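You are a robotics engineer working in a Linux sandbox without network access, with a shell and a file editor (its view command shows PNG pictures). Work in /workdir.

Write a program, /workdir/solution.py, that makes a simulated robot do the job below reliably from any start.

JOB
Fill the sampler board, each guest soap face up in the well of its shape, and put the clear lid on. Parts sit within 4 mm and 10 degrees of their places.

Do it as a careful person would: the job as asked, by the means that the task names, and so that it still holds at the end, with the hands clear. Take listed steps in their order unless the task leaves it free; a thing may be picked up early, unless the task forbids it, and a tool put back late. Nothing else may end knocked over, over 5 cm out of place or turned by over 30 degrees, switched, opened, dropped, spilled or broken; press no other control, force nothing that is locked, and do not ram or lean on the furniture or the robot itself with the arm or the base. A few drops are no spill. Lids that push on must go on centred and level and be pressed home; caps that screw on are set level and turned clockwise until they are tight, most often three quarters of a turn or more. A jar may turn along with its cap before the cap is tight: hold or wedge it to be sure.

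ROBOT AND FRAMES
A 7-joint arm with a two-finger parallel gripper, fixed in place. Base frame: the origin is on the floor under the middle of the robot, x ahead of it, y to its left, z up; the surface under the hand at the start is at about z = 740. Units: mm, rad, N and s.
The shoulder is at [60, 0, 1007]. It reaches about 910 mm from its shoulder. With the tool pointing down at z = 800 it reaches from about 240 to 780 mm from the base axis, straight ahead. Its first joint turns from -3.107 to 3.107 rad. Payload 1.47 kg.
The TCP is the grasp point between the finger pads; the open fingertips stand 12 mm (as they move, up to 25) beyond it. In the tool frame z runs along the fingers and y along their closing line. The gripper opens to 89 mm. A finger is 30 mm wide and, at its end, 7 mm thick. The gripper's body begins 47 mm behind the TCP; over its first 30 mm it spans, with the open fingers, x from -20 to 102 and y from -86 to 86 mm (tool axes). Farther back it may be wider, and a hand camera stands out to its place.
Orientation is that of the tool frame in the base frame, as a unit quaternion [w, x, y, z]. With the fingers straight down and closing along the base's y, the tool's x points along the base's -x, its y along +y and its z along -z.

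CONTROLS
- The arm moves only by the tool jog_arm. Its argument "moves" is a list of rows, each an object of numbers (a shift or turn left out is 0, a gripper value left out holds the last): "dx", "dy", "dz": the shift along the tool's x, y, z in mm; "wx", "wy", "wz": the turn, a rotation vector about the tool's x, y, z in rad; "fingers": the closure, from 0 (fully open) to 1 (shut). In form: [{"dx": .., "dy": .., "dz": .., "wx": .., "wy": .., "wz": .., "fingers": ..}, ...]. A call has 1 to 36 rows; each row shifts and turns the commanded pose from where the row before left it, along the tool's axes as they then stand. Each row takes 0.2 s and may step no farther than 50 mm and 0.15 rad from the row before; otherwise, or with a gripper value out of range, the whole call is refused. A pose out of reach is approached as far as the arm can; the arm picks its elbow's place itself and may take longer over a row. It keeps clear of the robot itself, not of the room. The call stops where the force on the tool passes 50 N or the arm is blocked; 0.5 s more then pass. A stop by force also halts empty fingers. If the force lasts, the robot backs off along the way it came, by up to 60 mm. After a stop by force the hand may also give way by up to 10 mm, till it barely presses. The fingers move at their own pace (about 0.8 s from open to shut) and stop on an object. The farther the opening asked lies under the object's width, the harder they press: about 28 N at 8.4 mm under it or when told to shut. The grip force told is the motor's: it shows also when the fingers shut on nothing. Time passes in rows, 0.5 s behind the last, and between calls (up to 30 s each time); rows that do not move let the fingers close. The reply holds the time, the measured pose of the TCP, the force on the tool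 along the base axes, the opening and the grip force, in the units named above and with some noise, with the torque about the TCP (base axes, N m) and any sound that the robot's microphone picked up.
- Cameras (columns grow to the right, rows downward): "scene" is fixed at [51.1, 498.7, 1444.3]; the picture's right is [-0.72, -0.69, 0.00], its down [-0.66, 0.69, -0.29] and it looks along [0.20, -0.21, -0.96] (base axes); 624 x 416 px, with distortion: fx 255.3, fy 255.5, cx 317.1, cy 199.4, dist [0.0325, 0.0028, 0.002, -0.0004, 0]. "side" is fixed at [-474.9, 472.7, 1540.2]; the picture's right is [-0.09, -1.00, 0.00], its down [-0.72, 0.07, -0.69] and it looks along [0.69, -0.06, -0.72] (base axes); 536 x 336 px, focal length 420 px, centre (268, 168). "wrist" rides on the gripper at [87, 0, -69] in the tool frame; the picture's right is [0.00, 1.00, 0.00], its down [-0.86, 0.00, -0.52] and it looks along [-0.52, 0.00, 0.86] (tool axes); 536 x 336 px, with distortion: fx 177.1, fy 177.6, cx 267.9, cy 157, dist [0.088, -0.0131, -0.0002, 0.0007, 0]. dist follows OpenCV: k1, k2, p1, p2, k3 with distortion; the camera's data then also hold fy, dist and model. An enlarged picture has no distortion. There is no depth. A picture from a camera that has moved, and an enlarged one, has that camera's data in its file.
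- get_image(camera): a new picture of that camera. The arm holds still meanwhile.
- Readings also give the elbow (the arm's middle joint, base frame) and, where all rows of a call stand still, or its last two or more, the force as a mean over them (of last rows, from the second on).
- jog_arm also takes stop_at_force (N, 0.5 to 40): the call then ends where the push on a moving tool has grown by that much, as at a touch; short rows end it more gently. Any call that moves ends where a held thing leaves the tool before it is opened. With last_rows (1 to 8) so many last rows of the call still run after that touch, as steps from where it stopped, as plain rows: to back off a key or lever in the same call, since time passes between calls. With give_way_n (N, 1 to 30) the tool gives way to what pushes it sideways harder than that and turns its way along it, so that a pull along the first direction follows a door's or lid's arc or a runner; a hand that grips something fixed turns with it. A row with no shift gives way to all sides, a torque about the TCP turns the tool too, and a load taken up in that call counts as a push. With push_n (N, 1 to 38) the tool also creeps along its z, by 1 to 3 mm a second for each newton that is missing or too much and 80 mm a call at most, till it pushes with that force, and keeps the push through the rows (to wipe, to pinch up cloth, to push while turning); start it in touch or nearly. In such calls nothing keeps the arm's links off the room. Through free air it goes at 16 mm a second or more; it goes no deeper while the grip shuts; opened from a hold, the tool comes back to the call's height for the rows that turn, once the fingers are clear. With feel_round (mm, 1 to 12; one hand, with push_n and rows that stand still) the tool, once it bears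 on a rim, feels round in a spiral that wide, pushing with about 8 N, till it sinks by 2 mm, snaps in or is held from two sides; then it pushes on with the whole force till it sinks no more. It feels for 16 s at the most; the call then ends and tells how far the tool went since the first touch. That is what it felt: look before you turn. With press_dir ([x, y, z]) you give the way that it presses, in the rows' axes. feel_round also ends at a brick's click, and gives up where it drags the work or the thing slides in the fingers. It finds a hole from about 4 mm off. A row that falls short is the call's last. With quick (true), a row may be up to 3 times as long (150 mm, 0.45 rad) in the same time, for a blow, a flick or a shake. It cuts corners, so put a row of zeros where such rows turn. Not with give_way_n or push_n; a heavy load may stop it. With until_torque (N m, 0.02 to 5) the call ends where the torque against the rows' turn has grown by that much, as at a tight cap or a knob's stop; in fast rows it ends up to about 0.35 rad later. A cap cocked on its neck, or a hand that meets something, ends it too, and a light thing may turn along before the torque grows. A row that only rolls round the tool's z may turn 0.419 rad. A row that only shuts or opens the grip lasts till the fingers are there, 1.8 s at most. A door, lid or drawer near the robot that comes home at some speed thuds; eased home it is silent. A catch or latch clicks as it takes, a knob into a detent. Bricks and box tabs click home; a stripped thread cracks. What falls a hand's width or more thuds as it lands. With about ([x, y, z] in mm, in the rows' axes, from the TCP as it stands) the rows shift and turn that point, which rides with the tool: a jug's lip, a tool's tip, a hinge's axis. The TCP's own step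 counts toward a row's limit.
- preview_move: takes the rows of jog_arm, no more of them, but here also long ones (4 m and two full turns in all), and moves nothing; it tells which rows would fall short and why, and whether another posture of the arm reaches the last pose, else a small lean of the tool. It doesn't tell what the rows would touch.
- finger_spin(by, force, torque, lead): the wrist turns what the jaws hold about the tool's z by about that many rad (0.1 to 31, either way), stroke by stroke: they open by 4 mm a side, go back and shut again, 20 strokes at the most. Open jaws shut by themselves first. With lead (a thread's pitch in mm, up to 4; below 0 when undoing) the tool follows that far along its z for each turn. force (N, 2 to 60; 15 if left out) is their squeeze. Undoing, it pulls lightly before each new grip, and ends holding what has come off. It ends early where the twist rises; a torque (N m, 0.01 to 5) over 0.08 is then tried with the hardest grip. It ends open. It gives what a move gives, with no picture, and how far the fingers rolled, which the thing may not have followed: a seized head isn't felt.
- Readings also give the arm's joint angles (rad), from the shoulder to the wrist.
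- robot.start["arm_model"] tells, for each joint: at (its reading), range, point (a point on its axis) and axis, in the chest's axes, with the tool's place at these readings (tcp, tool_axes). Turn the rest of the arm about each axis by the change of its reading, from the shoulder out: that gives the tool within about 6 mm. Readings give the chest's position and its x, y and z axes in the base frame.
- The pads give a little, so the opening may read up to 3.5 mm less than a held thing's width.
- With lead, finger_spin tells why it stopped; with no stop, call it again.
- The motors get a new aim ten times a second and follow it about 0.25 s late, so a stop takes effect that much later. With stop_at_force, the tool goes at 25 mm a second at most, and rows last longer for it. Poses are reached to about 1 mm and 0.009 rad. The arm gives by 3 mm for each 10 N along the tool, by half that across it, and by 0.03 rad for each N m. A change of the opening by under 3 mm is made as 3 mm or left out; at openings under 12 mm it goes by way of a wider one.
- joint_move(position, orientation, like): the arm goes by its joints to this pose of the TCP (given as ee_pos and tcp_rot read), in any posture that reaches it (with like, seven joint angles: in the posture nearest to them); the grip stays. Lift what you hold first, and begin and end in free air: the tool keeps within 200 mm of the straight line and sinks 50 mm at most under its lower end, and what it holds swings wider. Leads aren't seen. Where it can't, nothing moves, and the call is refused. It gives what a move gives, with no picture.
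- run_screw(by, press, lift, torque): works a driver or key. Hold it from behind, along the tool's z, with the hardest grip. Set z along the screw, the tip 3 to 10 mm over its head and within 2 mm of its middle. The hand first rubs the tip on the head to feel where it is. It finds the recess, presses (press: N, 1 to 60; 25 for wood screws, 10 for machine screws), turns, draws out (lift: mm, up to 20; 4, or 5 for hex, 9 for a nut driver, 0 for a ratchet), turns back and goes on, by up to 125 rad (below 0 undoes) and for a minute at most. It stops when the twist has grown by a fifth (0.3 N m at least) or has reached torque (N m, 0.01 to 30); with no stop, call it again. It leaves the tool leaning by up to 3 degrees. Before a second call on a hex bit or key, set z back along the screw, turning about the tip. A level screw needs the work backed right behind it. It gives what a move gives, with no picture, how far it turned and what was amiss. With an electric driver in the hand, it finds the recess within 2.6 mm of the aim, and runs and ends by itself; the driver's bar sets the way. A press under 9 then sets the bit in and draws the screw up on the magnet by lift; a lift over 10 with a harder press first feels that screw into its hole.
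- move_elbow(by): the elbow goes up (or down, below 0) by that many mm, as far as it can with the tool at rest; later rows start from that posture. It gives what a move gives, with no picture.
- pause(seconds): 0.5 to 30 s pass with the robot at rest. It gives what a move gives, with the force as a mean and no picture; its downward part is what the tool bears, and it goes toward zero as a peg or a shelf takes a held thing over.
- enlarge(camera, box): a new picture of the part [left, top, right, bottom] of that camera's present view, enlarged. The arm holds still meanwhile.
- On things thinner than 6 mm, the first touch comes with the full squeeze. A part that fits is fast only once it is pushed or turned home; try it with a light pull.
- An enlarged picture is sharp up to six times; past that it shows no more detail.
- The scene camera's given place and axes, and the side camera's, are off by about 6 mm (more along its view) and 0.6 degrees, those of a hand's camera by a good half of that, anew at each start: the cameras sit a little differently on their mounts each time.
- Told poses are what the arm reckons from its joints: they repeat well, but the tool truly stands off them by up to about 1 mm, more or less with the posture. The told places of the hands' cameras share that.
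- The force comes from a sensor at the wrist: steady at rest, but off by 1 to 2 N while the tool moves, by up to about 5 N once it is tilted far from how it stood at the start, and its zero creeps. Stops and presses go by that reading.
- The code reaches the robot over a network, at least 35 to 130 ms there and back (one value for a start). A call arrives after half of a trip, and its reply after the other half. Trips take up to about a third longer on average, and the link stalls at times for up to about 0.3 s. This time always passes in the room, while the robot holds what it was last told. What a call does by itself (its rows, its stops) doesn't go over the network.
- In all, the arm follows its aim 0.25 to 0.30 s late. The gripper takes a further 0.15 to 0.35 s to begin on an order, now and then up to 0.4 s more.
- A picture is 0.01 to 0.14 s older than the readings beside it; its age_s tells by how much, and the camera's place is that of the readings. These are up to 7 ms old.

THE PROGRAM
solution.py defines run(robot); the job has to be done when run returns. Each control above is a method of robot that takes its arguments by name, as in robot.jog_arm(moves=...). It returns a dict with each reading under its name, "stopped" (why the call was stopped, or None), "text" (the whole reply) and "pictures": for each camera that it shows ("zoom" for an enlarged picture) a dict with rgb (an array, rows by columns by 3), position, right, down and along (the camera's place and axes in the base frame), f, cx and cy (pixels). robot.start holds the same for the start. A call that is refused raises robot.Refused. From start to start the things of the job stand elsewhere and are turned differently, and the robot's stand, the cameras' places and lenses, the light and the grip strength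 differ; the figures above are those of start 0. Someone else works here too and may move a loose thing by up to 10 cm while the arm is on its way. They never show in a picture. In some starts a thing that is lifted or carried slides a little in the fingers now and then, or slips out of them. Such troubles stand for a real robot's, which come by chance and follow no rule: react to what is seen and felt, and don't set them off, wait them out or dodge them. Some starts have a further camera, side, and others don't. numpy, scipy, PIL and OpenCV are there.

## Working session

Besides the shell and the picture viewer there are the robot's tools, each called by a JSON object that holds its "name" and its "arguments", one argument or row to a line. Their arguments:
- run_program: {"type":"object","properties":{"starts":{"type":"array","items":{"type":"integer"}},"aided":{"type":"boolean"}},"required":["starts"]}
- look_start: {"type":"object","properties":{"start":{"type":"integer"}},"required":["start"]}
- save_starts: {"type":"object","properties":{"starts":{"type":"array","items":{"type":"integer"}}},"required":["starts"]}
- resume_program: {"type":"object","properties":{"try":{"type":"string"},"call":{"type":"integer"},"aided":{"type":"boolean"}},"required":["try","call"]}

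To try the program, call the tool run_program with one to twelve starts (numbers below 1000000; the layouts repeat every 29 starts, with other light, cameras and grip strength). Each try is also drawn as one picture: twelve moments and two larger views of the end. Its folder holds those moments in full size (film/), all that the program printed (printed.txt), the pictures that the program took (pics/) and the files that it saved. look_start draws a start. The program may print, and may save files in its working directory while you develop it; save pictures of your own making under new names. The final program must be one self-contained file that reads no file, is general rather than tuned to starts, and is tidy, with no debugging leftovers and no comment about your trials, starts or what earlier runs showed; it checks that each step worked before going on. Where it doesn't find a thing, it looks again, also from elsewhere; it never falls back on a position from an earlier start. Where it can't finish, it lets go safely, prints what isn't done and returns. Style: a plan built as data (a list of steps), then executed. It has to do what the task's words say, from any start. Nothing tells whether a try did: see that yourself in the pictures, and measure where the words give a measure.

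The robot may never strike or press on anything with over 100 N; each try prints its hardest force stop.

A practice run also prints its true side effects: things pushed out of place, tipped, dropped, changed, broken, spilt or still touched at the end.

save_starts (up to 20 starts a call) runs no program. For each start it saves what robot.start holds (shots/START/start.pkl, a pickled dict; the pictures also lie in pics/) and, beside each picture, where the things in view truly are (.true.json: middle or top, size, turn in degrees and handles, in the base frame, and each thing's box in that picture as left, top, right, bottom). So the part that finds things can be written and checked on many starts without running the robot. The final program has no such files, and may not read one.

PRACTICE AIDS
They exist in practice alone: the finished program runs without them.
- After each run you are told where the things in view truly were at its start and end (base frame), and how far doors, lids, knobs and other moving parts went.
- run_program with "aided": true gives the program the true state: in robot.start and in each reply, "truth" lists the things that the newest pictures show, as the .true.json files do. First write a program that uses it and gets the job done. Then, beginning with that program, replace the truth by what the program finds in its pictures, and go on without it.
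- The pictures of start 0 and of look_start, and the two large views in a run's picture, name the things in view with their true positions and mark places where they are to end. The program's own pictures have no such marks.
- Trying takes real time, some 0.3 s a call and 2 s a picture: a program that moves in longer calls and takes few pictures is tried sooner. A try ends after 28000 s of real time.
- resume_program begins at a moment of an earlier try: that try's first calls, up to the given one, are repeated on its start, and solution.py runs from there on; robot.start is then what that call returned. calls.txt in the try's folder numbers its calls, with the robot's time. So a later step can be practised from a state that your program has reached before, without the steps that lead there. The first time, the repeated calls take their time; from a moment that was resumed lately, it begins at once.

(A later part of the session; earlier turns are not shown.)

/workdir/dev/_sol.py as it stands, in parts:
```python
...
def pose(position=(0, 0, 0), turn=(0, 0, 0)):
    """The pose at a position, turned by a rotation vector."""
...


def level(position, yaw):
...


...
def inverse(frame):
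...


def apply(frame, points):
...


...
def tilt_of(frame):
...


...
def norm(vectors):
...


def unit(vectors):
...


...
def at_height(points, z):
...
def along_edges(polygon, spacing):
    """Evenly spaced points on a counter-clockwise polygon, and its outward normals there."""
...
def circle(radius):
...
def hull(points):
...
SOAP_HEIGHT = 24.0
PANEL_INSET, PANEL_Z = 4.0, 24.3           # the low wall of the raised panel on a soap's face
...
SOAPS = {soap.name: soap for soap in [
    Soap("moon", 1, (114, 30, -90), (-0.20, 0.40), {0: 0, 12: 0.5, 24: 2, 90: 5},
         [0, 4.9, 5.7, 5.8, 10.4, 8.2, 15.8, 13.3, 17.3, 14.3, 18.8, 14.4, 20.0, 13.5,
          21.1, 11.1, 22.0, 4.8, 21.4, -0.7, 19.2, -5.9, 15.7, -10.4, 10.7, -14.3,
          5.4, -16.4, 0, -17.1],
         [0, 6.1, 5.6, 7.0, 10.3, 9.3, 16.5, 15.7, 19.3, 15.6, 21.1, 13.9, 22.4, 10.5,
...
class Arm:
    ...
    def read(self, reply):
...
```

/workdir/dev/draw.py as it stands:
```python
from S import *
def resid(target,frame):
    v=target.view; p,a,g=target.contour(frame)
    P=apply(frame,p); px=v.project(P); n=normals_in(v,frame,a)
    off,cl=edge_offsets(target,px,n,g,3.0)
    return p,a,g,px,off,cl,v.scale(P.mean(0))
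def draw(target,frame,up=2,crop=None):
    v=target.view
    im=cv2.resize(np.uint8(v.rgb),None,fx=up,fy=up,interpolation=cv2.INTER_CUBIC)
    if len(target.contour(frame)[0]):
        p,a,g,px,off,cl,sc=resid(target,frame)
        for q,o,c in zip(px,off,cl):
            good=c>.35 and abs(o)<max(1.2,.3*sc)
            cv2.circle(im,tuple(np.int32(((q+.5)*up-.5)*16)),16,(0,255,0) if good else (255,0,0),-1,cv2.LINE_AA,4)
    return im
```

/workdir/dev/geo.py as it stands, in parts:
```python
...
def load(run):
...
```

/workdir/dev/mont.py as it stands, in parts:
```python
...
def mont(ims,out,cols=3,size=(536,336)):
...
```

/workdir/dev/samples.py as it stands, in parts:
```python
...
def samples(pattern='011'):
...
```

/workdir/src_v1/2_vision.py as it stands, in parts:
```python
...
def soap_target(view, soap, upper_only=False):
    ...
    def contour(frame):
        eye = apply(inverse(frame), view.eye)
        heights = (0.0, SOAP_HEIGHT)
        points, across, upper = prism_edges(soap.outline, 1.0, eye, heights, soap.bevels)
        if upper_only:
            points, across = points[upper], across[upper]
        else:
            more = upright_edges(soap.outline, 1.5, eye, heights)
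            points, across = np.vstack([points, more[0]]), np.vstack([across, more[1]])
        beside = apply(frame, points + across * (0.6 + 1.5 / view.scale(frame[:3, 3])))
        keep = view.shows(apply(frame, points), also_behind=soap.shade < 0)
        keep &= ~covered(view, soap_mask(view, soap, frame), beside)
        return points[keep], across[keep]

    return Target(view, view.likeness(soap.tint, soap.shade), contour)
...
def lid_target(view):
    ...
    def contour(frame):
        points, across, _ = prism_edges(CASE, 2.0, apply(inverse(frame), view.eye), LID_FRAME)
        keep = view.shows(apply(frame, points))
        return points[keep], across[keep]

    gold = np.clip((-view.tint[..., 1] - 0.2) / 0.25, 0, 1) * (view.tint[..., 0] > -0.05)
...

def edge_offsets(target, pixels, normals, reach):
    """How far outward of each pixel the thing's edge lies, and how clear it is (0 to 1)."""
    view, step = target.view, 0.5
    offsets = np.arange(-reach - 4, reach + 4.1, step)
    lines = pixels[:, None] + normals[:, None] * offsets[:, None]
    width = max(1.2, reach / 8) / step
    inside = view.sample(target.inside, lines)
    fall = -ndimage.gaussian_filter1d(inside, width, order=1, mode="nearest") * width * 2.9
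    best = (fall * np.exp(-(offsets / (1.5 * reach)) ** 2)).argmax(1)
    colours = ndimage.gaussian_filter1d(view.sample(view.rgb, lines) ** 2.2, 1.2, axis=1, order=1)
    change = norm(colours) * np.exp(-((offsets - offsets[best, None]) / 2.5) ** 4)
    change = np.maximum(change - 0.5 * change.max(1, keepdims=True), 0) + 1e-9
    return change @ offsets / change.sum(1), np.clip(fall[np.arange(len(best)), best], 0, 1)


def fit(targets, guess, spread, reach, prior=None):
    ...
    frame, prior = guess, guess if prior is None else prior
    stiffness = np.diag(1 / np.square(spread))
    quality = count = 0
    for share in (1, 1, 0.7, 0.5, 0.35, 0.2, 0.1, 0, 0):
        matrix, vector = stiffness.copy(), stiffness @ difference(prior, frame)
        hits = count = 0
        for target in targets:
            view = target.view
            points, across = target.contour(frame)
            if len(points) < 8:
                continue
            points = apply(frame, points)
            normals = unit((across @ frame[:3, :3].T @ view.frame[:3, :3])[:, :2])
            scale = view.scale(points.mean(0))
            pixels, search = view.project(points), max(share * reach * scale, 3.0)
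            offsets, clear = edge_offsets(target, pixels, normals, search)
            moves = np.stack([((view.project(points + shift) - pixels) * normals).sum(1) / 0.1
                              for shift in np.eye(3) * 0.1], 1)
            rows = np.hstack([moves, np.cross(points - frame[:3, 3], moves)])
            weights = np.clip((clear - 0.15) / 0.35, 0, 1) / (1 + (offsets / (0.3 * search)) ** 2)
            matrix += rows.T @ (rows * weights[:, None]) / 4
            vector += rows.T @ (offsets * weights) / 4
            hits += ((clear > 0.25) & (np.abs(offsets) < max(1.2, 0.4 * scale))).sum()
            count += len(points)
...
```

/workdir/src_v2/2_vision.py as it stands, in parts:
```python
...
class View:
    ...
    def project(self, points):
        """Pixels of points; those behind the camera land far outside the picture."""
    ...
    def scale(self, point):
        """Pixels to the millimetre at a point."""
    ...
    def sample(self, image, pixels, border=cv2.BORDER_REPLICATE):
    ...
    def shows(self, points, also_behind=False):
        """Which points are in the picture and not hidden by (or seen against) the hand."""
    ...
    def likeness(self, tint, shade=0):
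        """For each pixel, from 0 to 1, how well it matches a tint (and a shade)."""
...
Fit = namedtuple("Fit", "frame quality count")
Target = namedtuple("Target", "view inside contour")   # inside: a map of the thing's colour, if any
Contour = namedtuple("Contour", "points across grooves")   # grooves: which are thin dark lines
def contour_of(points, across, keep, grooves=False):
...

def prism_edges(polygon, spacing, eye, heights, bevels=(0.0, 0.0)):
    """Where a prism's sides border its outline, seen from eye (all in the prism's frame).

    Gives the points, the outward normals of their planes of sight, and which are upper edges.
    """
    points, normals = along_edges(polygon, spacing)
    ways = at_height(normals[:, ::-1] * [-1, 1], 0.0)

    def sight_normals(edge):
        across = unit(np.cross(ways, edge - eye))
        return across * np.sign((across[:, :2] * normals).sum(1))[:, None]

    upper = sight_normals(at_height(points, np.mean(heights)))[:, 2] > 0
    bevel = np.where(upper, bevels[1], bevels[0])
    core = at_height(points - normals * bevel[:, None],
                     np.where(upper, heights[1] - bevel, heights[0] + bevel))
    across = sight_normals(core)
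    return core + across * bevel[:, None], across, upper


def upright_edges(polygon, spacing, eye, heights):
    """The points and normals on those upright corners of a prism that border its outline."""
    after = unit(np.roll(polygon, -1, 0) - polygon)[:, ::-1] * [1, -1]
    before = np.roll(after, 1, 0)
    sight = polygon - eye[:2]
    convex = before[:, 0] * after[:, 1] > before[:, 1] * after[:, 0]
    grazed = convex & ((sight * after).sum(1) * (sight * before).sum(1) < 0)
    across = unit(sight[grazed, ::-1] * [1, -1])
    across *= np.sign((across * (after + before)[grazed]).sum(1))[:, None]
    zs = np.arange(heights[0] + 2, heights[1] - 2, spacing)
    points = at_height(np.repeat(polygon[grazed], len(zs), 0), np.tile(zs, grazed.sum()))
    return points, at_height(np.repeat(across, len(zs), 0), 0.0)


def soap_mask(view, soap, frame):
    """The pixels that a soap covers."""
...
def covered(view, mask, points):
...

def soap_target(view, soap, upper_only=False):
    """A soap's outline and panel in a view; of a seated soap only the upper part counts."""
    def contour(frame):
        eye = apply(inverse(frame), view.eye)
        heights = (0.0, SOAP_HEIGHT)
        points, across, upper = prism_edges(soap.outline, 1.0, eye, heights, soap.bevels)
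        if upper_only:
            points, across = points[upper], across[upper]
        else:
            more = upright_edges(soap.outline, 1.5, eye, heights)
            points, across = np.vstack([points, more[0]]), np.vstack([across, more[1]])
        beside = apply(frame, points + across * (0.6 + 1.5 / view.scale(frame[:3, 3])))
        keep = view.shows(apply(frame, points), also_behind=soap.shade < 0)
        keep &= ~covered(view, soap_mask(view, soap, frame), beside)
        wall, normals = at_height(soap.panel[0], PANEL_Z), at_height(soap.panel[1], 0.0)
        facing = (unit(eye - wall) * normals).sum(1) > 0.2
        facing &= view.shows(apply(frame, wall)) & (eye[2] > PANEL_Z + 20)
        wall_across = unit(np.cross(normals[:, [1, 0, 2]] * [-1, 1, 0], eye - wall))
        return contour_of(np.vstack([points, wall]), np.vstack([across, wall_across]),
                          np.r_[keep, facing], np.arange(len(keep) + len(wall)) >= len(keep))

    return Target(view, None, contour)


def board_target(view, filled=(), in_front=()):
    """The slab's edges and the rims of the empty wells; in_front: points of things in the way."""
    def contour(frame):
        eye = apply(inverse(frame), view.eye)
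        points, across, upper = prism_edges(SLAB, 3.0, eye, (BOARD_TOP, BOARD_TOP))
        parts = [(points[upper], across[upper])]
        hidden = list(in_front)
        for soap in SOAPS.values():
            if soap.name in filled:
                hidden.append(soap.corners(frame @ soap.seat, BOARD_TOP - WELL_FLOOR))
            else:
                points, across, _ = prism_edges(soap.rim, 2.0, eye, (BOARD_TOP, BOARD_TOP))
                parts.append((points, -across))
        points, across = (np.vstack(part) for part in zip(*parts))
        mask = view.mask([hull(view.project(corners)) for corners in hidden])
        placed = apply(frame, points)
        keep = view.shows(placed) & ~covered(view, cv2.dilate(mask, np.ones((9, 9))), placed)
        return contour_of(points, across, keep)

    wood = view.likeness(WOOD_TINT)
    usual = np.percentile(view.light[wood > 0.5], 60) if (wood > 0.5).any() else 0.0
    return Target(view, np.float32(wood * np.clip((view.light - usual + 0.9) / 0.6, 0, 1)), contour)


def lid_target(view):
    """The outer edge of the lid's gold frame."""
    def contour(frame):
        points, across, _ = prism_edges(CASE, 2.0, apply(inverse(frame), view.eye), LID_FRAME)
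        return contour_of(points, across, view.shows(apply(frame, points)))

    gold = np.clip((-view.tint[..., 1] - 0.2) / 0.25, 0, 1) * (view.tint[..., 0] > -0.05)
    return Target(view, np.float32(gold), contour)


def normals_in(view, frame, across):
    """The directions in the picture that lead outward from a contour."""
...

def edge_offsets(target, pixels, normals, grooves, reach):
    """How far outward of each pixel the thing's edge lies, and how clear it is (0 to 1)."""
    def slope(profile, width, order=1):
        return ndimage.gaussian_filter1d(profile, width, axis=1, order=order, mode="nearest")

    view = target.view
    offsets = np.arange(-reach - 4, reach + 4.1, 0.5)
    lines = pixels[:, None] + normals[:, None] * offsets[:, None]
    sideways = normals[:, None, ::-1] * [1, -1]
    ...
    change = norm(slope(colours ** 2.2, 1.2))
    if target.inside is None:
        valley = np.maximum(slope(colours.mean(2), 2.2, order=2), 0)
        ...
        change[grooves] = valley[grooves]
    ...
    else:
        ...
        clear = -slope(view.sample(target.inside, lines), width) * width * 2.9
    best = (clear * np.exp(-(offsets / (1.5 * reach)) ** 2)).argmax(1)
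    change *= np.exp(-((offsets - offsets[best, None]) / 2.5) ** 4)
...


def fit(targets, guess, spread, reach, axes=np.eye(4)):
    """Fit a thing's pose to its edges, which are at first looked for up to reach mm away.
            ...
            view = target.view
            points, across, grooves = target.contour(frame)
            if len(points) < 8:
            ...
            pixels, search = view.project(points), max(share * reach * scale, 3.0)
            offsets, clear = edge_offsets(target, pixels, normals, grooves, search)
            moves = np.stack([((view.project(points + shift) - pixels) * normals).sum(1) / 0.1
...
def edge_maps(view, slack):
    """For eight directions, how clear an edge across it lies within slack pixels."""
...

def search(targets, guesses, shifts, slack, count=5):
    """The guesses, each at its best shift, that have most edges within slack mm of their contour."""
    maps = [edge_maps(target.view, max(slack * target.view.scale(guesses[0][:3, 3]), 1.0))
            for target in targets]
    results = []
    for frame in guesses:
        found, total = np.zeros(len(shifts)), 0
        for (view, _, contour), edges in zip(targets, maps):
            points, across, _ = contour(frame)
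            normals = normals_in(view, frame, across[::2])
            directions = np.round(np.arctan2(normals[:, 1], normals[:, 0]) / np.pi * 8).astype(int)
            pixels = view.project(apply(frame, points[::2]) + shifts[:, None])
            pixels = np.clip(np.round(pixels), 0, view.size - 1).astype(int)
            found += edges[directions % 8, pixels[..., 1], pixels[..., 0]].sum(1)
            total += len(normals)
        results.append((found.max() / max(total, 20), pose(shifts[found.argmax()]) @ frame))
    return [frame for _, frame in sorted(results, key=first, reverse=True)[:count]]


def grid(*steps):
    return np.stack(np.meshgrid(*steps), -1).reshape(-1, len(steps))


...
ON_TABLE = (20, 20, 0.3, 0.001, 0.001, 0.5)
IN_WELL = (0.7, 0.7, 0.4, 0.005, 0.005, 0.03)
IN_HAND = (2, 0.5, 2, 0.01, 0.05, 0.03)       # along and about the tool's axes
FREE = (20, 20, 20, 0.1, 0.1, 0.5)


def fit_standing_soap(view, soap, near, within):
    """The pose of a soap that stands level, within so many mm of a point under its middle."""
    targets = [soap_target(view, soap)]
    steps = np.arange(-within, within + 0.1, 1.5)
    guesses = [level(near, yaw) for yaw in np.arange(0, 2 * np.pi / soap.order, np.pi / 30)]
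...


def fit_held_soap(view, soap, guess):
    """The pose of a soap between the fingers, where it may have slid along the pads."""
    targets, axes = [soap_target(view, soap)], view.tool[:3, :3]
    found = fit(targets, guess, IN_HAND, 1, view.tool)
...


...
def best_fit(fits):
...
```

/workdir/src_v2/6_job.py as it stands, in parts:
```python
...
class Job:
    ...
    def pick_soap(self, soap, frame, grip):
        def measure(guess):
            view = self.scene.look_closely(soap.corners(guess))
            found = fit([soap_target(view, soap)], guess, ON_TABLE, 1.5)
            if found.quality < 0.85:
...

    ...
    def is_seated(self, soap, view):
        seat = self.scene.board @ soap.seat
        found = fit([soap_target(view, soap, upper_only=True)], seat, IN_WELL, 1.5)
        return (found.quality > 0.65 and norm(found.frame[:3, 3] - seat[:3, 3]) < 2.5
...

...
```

View /workdir/v/a.png

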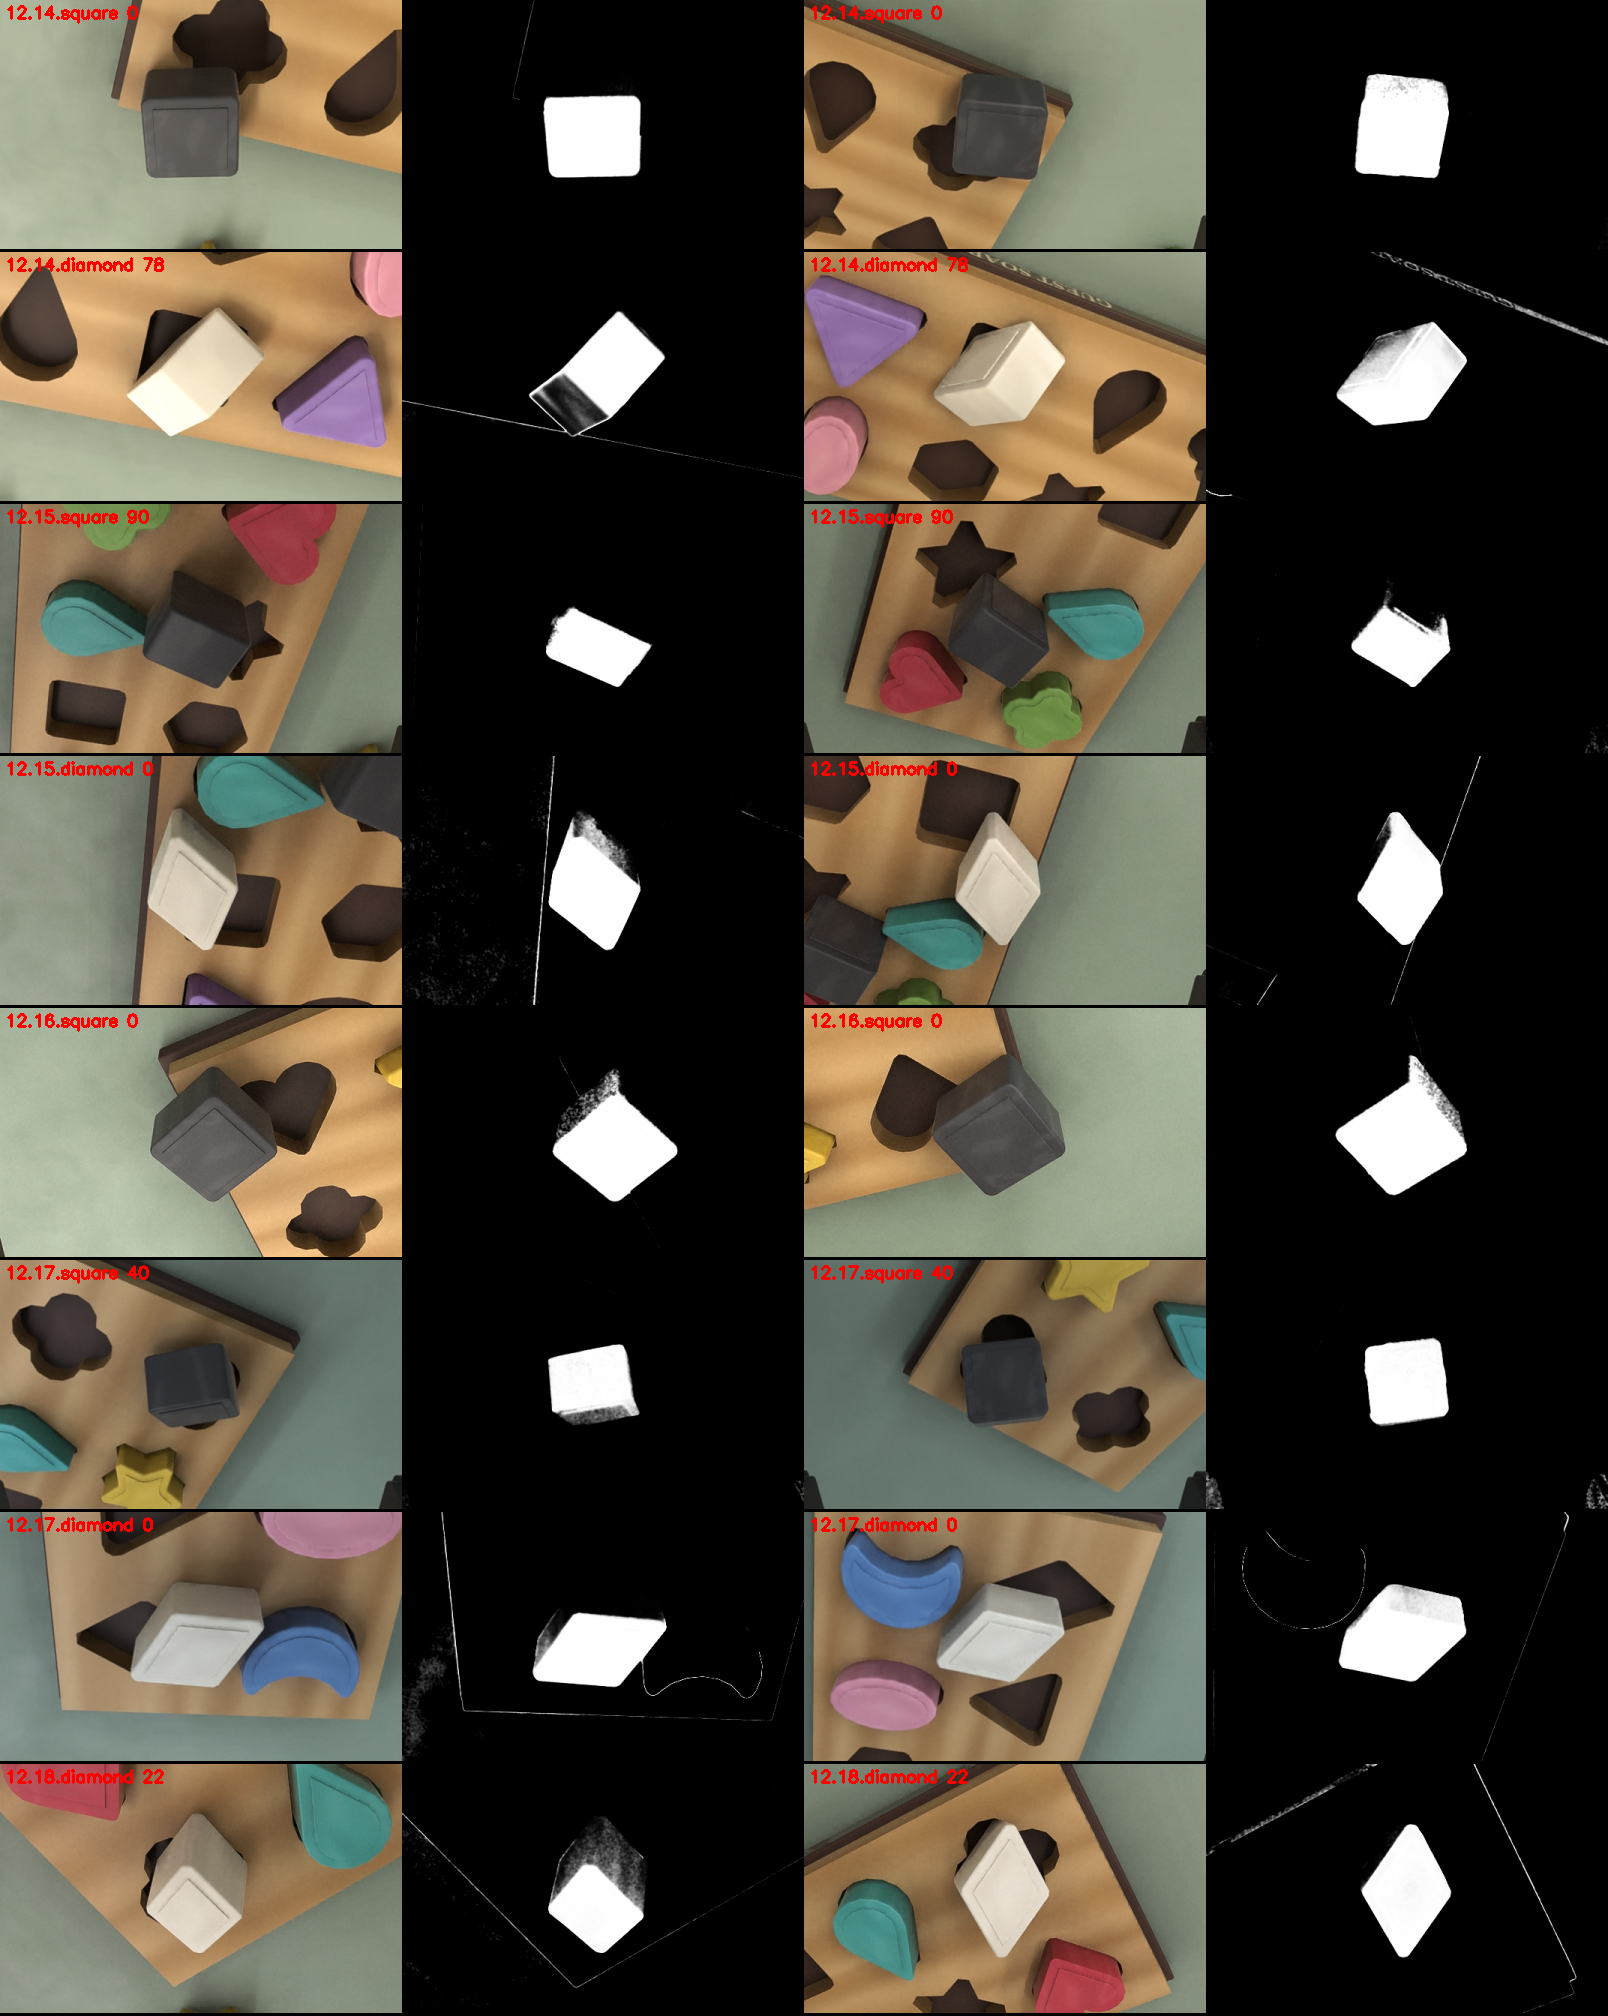

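```bash
cd /workdir && python3 - <<'EOF'
s=open('src/2_vision.py').read()
old=s[s.index("def prism_edges("):s.index("def upright_edges(")]
new='''def prism_edges(polygon, spacing, eye, heights, bevels=(0.0, 0.0)):
    """Where a prism's rims border its outline, seen from eye (all in the prism's frame).

    Gives the points, the outward normals of their planes of sight, and which are upper edges.
    """
    points, normals = along_edges(polygon, spacing)
    facing = ((eye[:2] - points) * normals).sum(1) > 0
    low, high = (np.flatnonzero(facing != seen) for seen in (eye[2] < heights[0], eye[2] > heights[1]))
    points, normals = points[np.r_[low, high]], normals[np.r_[low, high]]
    upper = np.arange(len(points)) >= len(low)
    bevel = np.where(upper, bevels[1], bevels[0])
    core = at_height(points - normals * bevel[:, None],
                     np.where(upper, heights[1] - bevel, heights[0] + bevel))
    across = unit(np.cross(at_height(normals[:, ::-1] * [-1, 1], 0.0), core - eye))
    across *= np.sign((across * at_height(normals, 2.0 * upper - 1)).sum(1))[:, None]
    return core + across * bevel[:, None], across, upper


'''
s=s.replace(old,new)
old=s[s.index("def soap_target("):s.index("def board_target(")]
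new='''def soap_targets(views, soap, upper_only=False):
    """A soap's outline and the panel on its face; of a seated soap only the upper part counts."""
    return [target for view in views
            for target in (outline_target(view, soap, upper_only), panel_target(view, soap))]


def outline_target(view, soap, upper_only=False):
    def contour(frame):
        eye = apply(inverse(frame), view.eye)
        heights = (0.0, SOAP_HEIGHT)
        points, across, upper = prism_edges(soap.outline, 1.0, eye, heights, soap.bevels)
        if upper_only:
            points, across = points[upper], across[upper]
        else:
            more = upright_edges(soap.outline, 1.5, eye, heights)
            points, across = np.vstack([points, more[0]]), np.vstack([across, more[1]])
        beside = apply(frame, points + across * (0.6 + 1.5 / view.scale(frame[:3, 3])))
        keep = view.shows(apply(frame, points), also_behind=soap.shade < 0)
        keep &= ~covered(view, soap_mask(view, soap, frame), beside)
        return points[keep], across[keep]

    return Target(view, contour, "step")


def panel_target(view, soap):
    """The low wall of the panel, which shows as a thin dark line where it faces the camera."""
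    wall, normals = at_height(soap.panel[0], PANEL_Z), at_height(soap.panel[1], 0.0)

    def contour(frame):
        sight = unit(apply(inverse(frame), view.eye) - wall)
        keep = ((sight * normals).sum(1) > 0.2) & (sight[:, 2] > 0.25)
        keep &= view.shows(apply(frame, wall))
        return wall[keep], unit(np.cross(normals[:, [1, 0, 2]] * [-1, 1, 0], sight))[keep]

    return Target(view, contour, "line")


'''
s=s.replace(old,new)
old=s[s.index('Target = namedtuple'):s.index("def prism_edges(")]
new='''# contour(frame) gives points on a thing's edges and the directions across them, in its own frame.
# An edge is a "step" in colour, a dark "line", or the "border" of the map given as inside.
Target = namedtuple("Target", "view contour kind inside", defaults=[None])


'''
s=s.replace(old,new)
s=s.replace("        return contour_of(points, across, keep)\n","        return points[keep], across[keep]\n")
s=s.replace("""    return Target(view, np.float32(wood * np.clip((view.light - usual + 0.9) / 0.6, 0, 1)), contour)
""","""    lit = np.clip((view.light - usual + 0.9) / 0.6, 0, 1)
    return Target(view, contour, "border", np.float32(wood * lit))
""")
s=s.replace("""        return contour_of(points, across, view.shows(apply(frame, points)))
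""","""        keep = view.shows(apply(frame, points))
        return points[keep], across[keep]
""")
s=s.replace("    return Target(view, np.float32(gold), contour)\n","    return Target(view, contour, \"border\", np.float32(gold))\n")
s=s.replace("def edge_offsets(target, pixels, normals, grooves, reach):","def edge_offsets(target, pixels, normals, reach):")
old=s[s.index("    if target.inside is None:"):s.index("    best = (clear * np.exp")]
new='''    if target.kind == "border":
        width = max(2.4, reach / 4)
        clear = -slope(view.sample(target.inside, lines), width) * width * 2.9
    else:
        if target.kind == "line":
            change = np.maximum(slope(colours.mean(2), 2.2, order=2), 0)
        clear = change / 0.6 if target.kind == "line" else norm(slope(colours, 2.0)) / 3.0
        clear = np.where(clear >= ndimage.maximum_filter1d(clear, 5), np.tanh(clear), 0)
'''
s=s.replace(old,new)
s=s.replace("points, across, grooves = target.contour(frame)","points, across = target.contour(frame)")
s=s.replace("edge_offsets(target, pixels, normals, grooves, search)","edge_offsets(target, pixels, normals, search)")
old=s[s.index("def search("):s.index("def grid(")]
new='''def search(targets, guesses, shifts, slack, count=5):
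    """The guesses, each at its best shift, that have most edges within slack mm of their contour."""
    middle = apply(guesses[0], (0, 0, SOAP_HEIGHT / 2))
    found, totals = np.zeros((len(guesses), len(shifts))), np.zeros((len(guesses), 1))
    for view, contour, _, _ in targets:
        edges = edge_maps(view, max(slack * view.scale(middle), 1.0))
        centres = np.float32(view.project(middle + shifts))[:, None]
        sizes = np.float32([view.scale(middle + shift) for shift in shifts])[:, None, None]
        for index, frame in enumerate(guesses):
            points, across = (part[::2] for part in contour(frame))
            normals = normals_in(view, frame, across)
            directions = np.round(np.arctan2(normals[:, 1], normals[:, 0]) / np.pi * 8).astype(int)
            figure = (view.project(apply(frame, points)) - view.project(middle)) / view.scale(middle)
            pixels = np.clip(centres + sizes * np.float32(figure) + 0.5, 0, view.size - 1).astype(int)
            found[index] += edges[directions % 8, pixels[..., 1], pixels[..., 0]].sum(1)
            totals[index] += len(points)
    scores = (found / np.maximum(totals, 20)).max(1)
    return [pose(shifts[found[index].argmax()]) @ guesses[index]
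            for index in np.argsort(-scores)[:count]]


'''
s=s.replace(old,new)
s=s.replace("    targets = [soap_target(view, soap)]\n    steps","    targets = soap_targets([view], soap)\n    steps")
s=s.replace("targets, axes = [soap_target(view, soap)], view.tool[:3, :3]","targets, axes = soap_targets([view], soap), view.tool[:3, :3]")
new='''def middle_of_colour(views, soap, near):
    """The point, within 45 mm of near, that has the soap's colour round it in all the views."""
    steps = np.arange(-45, 46, 3.0)
    points = near + grid(steps, steps, np.arange(-3, 49, 3.0))
    scores = np.ones(len(points))
    for view in views:
        colour = cv2.GaussianBlur(view.likeness(soap.tint, soap.shade), (0, 0), 10 * view.scale(near))
        scores *= 0.03 + view.sample(colour, view.project(points)[None], cv2.BORDER_CONSTANT)[0]
    return points[scores.argmax()]


def orientations(soap, step):
    """Turns about step apart that give all of a soap's outlines; either side may be its face."""
    for tilt in np.linspace(0, np.pi / 2, round(np.pi / 2 / step) + 1):
        sweep = np.pi if tilt == np.pi / 2 else 2 * np.pi
        for way in np.linspace(0, sweep, round(sweep * np.sin(tilt) / step) or 1, endpoint=False):
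            for yaw in np.arange(0, 2 * np.pi / soap.order - 0.01, step):
                yield pose(turn=tilt * np.array([np.cos(way), np.sin(way), 0])) @ level((0, 0, 0), yaw)


def fit_fallen_soap(views, soap, near):
    """The pose of a soap that may lie any way up; turn_face_out tells which side is its face."""
    targets = [outline_target(view, soap) for view in views]
    middle = pose(middle_of_colour(views, soap, near))
    guesses = [middle @ turn @ pose((0, 0, -SOAP_HEIGHT / 2)) for turn in orientations(soap, np.pi / 12)]
    steps = np.arange(-7.5, 7.6, 2.5)
    guesses = search(targets, guesses, grid(steps, steps, np.arange(-15, 5.1, 2.5)), 1.8, 20)
    return best_fit(fit(targets, guess, FREE, 3) for guess in guesses)


def panel_evidence(views, soap, frame):
    """Above 0 where the views show the panel on the side that the pose takes for the face."""
    found = fit([panel_target(view, soap) for view in views], frame, SURE, 0.5)
    return found.quality * max(found.count, 40) - 0.4 * found.count


def fit_held_soap('''
s=s.replace("def fit_held_soap(",new,1)
s=s.replace("FREE = (20, 20, 20, 0.1, 0.1, 0.5)\n","FREE = (20, 20, 20, 0.1, 0.1, 0.5)\nSURE = (0.3, 0.3, 0.3, 0.005, 0.005, 0.005)\n")
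open('src/2_vision.py','w').write(s)
s=open('src/6_job.py').read()
s=s.replace("fit([soap_target(view, soap)], guess, ON_TABLE, 1.5)","fit(soap_targets([view], soap), guess, ON_TABLE, 1.5)")
s=s.replace("fit([soap_target(view, soap, upper_only=True)], seat, IN_WELL, 1.5)","fit(soap_targets([view], soap, upper_only=True), seat, IN_WELL, 1.5)")
open('src/6_job.py','w').write(s)
s=open('dev/draw.py').read()
open('dev/draw.py','w').write('''from S import *
def resid(target,frame):
    v=target.view; p,a=target.contour(frame)
    P=apply(frame,p); px=v.project(P); n=normals_in(v,frame,a)
    off,cl=edge_offsets(target,px,n,3.0)
    return p,a,px,off,cl,v.scale(P.mean(0))
def draw(targets,frame,up=2):
    targets=targets if isinstance(targets,list) else [targets]
    v=targets[0].view
    im=cv2.resize(np.uint8(v.rgb),None,fx=up,fy=up,interpolation=cv2.INTER_CUBIC)
    for target in targets:
      if len(target.contour(frame)[0]):
        p,a,px,off,cl,sc=resid(target,frame)
        for q,o,c in zip(px,off,cl):
            good=c>.35 and abs(o)<max(1.2,.3*sc)
            cv2.circle(im,tuple(np.int32(((q+.5)*up-.5)*16)),16,(0,255,0) if good else (255,0,0),-1,cv2.LINE_AA,4)
    return im
''')
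EOF
cd dev && cat > t6.py <<'EOF'
from samples import *
import time
FL=pose((0,0,SOAP_HEIGHT),(0,np.pi,0))
res={}
for s in samples(sys.argv[1]):
    if len(sys.argv)>2 and not any(a in s['id'] for a in sys.argv[2:]): continue
    so=SOAPS[s['name']]; c=np.array(s['truth']['centre']); t=time.time()
    V=s['zoom'][:3]; near=np.r_[c[:2]+[12,-9],s['table_z']+12]
    m=middle_of_colour(V,so,near)
    f=fit_fallen_soap(V,so,near)
    e=[panel_evidence(V,so,F) for F in (f.frame,f.frame@FL)]
    F=f.frame if e[0]>e[1] else f.frame@FL
    mid=apply(F,(*(so.hull.min(0)+so.hull.max(0))/2,12))
    print('%-16s q %.2f n %d tilt %3.0f true %3d'%(s['id'],f.quality,f.count,np.degrees(tilt_of(F)),s['truth']['tilt']),'err',np.round(mid-c,1),'col',np.round(m-apply(F,(0,0,12))),'panel %.0f %.0f'%tuple(e),'%.1fs'%(time.time()-t),flush=True)
    res[s['id']]=F
pickle.dump(res,open('/tmp/t6_%s.pkl'%sys.argv[1],'wb'))
EOF
(python3 t6.py 011 > /tmp/a.txt 2>&1 &  python3 t6.py 012 > /tmp/b.txt 2>&1; wait); cat /tmp/a.txt /tmp/b.txt
```

```text
11.12.clover     q 0.95 n 479 tilt   0 true   0 err [-0.3 -0.3  0.9] col [0. 0. 3.] panel 50 0 6.6s
11.12.heart      q 1.00 n 449 tilt  90 true  90 err [-0.7 -0.2 -0. ] col [ 4. -3.  6.] panel -22 23 17.2s
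11.12.hexagon    q 0.99 n 456 tilt   0 true   0 err [-0.5  0.   0.7] col [ 1. -0.  0.] panel 50 0 4.6s
11.12.triangle   q 0.95 n 459 tilt   0 true   0 err [-9.   1.4  0.7] col [-1.  2.  0.] panel 60 0 7.0s
11.12.star       q 0.99 n 427 tilt  90 true  90 err [-0.6 -1.3  3.1] col [1. 1. 3.] panel -14 0 5.8s
11.12.square     q 0.97 n 474 tilt  90 true  90 err [-1.   0.   0.3] col [-2. -0.  7.] panel -27 0 5.8s
11.12.diamond    q 0.98 n 447 tilt  90 true  90 err [-1.2 -0.9  1. ] col [-2. -2.  1.] panel -19 14 8.7s
11.13.triangle   q 0.95 n 459 tilt 180 true 180 err [ 1.1 -0.4  0.1] col [-0. -1.  0.] panel -37 0 7.2s
11.13.clover     q 0.99 n 485 tilt   0 true   0 err [ 1.3 -0.4  0.5] col [-1.  0. -0.] panel 53 0 6.2s
11.13.drop       q 0.94 n 420 tilt  89 true  90 err [1.7 0.2 0.6] col [ 4. -0.  4.] panel 22 -19 14.4s
11.13.oval       q 0.99 n 435 tilt  90 true  90 err [ 0.6 -0.8  0.1] col [-1. -2.  1.] panel -18 30 8.2s
11.13.moon       q 0.96 n 486 tilt   1 true   0 err [ 0.5 -1.3  0.8] col [ 4.  1. -0.] panel 63 0 16.2s
11.13.hexagon    q 0.98 n 456 tilt 179 true 180 err [ 0.7 -1.   0.3] col [-1.  1.  0.] panel -38 0 4.2s
11.13.heart      q 0.98 n 456 tilt  90 true  90 err [1.5 0.7 0. ] col [-2. -1. -6.] panel -16 0 15.1s
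12.14.square     q 0.95 n 474 tilt   1 true   0 err [-0.1 -1.   0. ] col [ 0. -2.  6.] panel 46 0 6.3s
12.14.diamond    q 0.92 n 447 tilt  78 true  78 err [ 0.1 -1.3  0.2] col [3. 4. 2.] panel 58 0 9.4s
12.14.star       q 0.92 n 514 tilt  28 true  28 err [-1.5 -1.2  1.1] col [ 0. -1.  1.] panel 34 0 6.1s
12.14.clover     q 0.97 n 452 tilt  49 true  48 err [-0.1 -1.1 -0.3] col [0. 1. 1.] panel 57 0 6.1s
12.14.heart      q 0.99 n 436 tilt  90 true  90 err [-0.4 -1.8 -0.7] col [-3. -1.  3.] panel 0 -20 16.6s
12.14.drop       q 0.98 n 420 tilt   0 true   0 err [ 0.1 -0.8  0.2] col [-5. -2.  0.] panel 49 0 15.3s
12.14.hexagon    q 0.99 n 456 tilt   1 true   0 err [-0.2 -0.8  0. ] col [0. 1. 0.] panel 61 0 4.5s
12.15.square     q 0.93 n 474 tilt  90 true  90 err [-0.3  0.2 -0.2] col [ 0. -0. 13.] panel -18 31 5.9s
12.15.diamond    q 1.00 n 447 tilt   0 true   0 err [-0.8 -0.2  0. ] col [-2.  0.  3.] panel 70 0 8.9s
12.15.hexagon    q 0.95 n 456 tilt  62 true  62 err [-0.9 -0.2  0.2] col [ 1.  0. -1.] panel 46 0 4.5s
12.15.oval       q 0.91 n 435 tilt 180 true 180 err [-0.5 -0.4  0. ] col [0. 0. 6.] panel -33 0 9.2s
12.15.star       q 0.99 n 500 tilt   0 true   0 err [-1.7 -0.4 -0.1] col [ 0. -2.  0.] panel 45 0 5.7s
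12.16.square     q 0.99 n 474 tilt   0 true   0 err [ 0.1 -0.8 -0.4] col [-0.  1.  9.] panel 77 0 6.1s
12.16.heart      q 0.96 n 456 tilt  90 true  90 err [-0.1 -0.4 -0.9] col [ 0. -3.  6.] panel -15 23 15.7s
12.16.hexagon    q 0.90 n 456 tilt  90 true  90 err [ 0.4 -0.7 -0.4] col [-0. -2. -3.] panel 25 0 4.4s
12.16.moon       q 0.96 n 494 tilt   0 true   0 err [-1.3 -0.6 -0.3] col [-3. -3.  3.] panel 62 0 15.8s
12.16.triangle   q 0.98 n 459 tilt   0 true   0 err [-1.   7.6 -0.4] col [ 2. -0.  0.] panel 60 0 6.7s
12.17.square     q 0.92 n 474 tilt  41 true  40 err [-0.6 -1.8 -0.9] col [-2. -1. -4.] panel 46 0 5.5s
12.17.diamond    q 0.90 n 447 tilt   0 true   0 err [-0.6 -1.4 -0.4] col [ 1. -2.  7.] panel 71 0 8.6s
12.17.clover     q 0.94 n 478 tilt   0 true   0 err [-0.2 -0.6  1.3] col [0. 1. 2.] panel 52 0 5.7s
12.17.hexagon    q 0.85 n 456 tilt  90 true  90 err [ 0.  -1.7  1.3] col [-0. -1. -1.] panel 0 -8 4.5s
12.17.triangle   q 0.73 n 459 tilt  90 true  90 err [-3.1 -3.7  7.7] col [ 0.  1. -1.] panel -23 0 6.9s
12.18.diamond    q 0.98 n 447 tilt  22 true  22 err [-0.3 -1.1  0.6] col [-3. -2.  6.] panel 71 0 9.1s
12.18.oval       q 0.93 n 435 tilt  53 true  53 err [-0.2 -1.1 -0.2] col [ 0. -2. -1.] panel 47 0 8.9s
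12.18.star       q 0.99 n 512 tilt   0 true   0 err [-0.9  2.1  0.5] col [ 0. -1.  2.] panel 58 0 5.5s
12.18.moon       q 0.96 n 481 tilt  28 true  29 err [ 0.2 -1.5  0.2] col [-4.  1. -2.] panel 55 0 16.0s
12.18.hexagon    q 1.00 n 456 tilt   0 true   0 err [-0.4 -0.4  0.3] col [ 0.  0. -0.] panel 61 0 4.1s
```

```bash
cd /workdir/dev && cat > t7.py <<'EOF'
from samples import *
ims=[]
for run in ('011','012'):
    res=pickle.load(open('/tmp/t6_%s.pkl'%run,'rb'))
    for s in samples(run):
        if s['id'] in sys.argv[1:]:
            so=SOAPS[s['name']]; F=res[s['id']]
            for v in s['zoom']:
                c=np.int32(v.project(apply(F,(0,0,12))))
                im=draw([outline_target(v,so)],F,2)
                im=np.pad(im,((200,200),(200,200),(0,0)))[2*c[1]:2*c[1]+400,2*c[0]:2*c[0]+400]
                e=unit(v.eye-F[:3,3])@F[:3,2]
                ims.append((s['id']+(' FACE' if e>0 else ' back')+' %.2f'%e,im))
mont(ims,'/workdir/v/a.png',cols=4,size=(400,400))
EOF
python3 t7.py 11.12.square 11.13.heart 12.14.heart 12.17.hexagon 12.17.triangle
```

```text
(no output)
```

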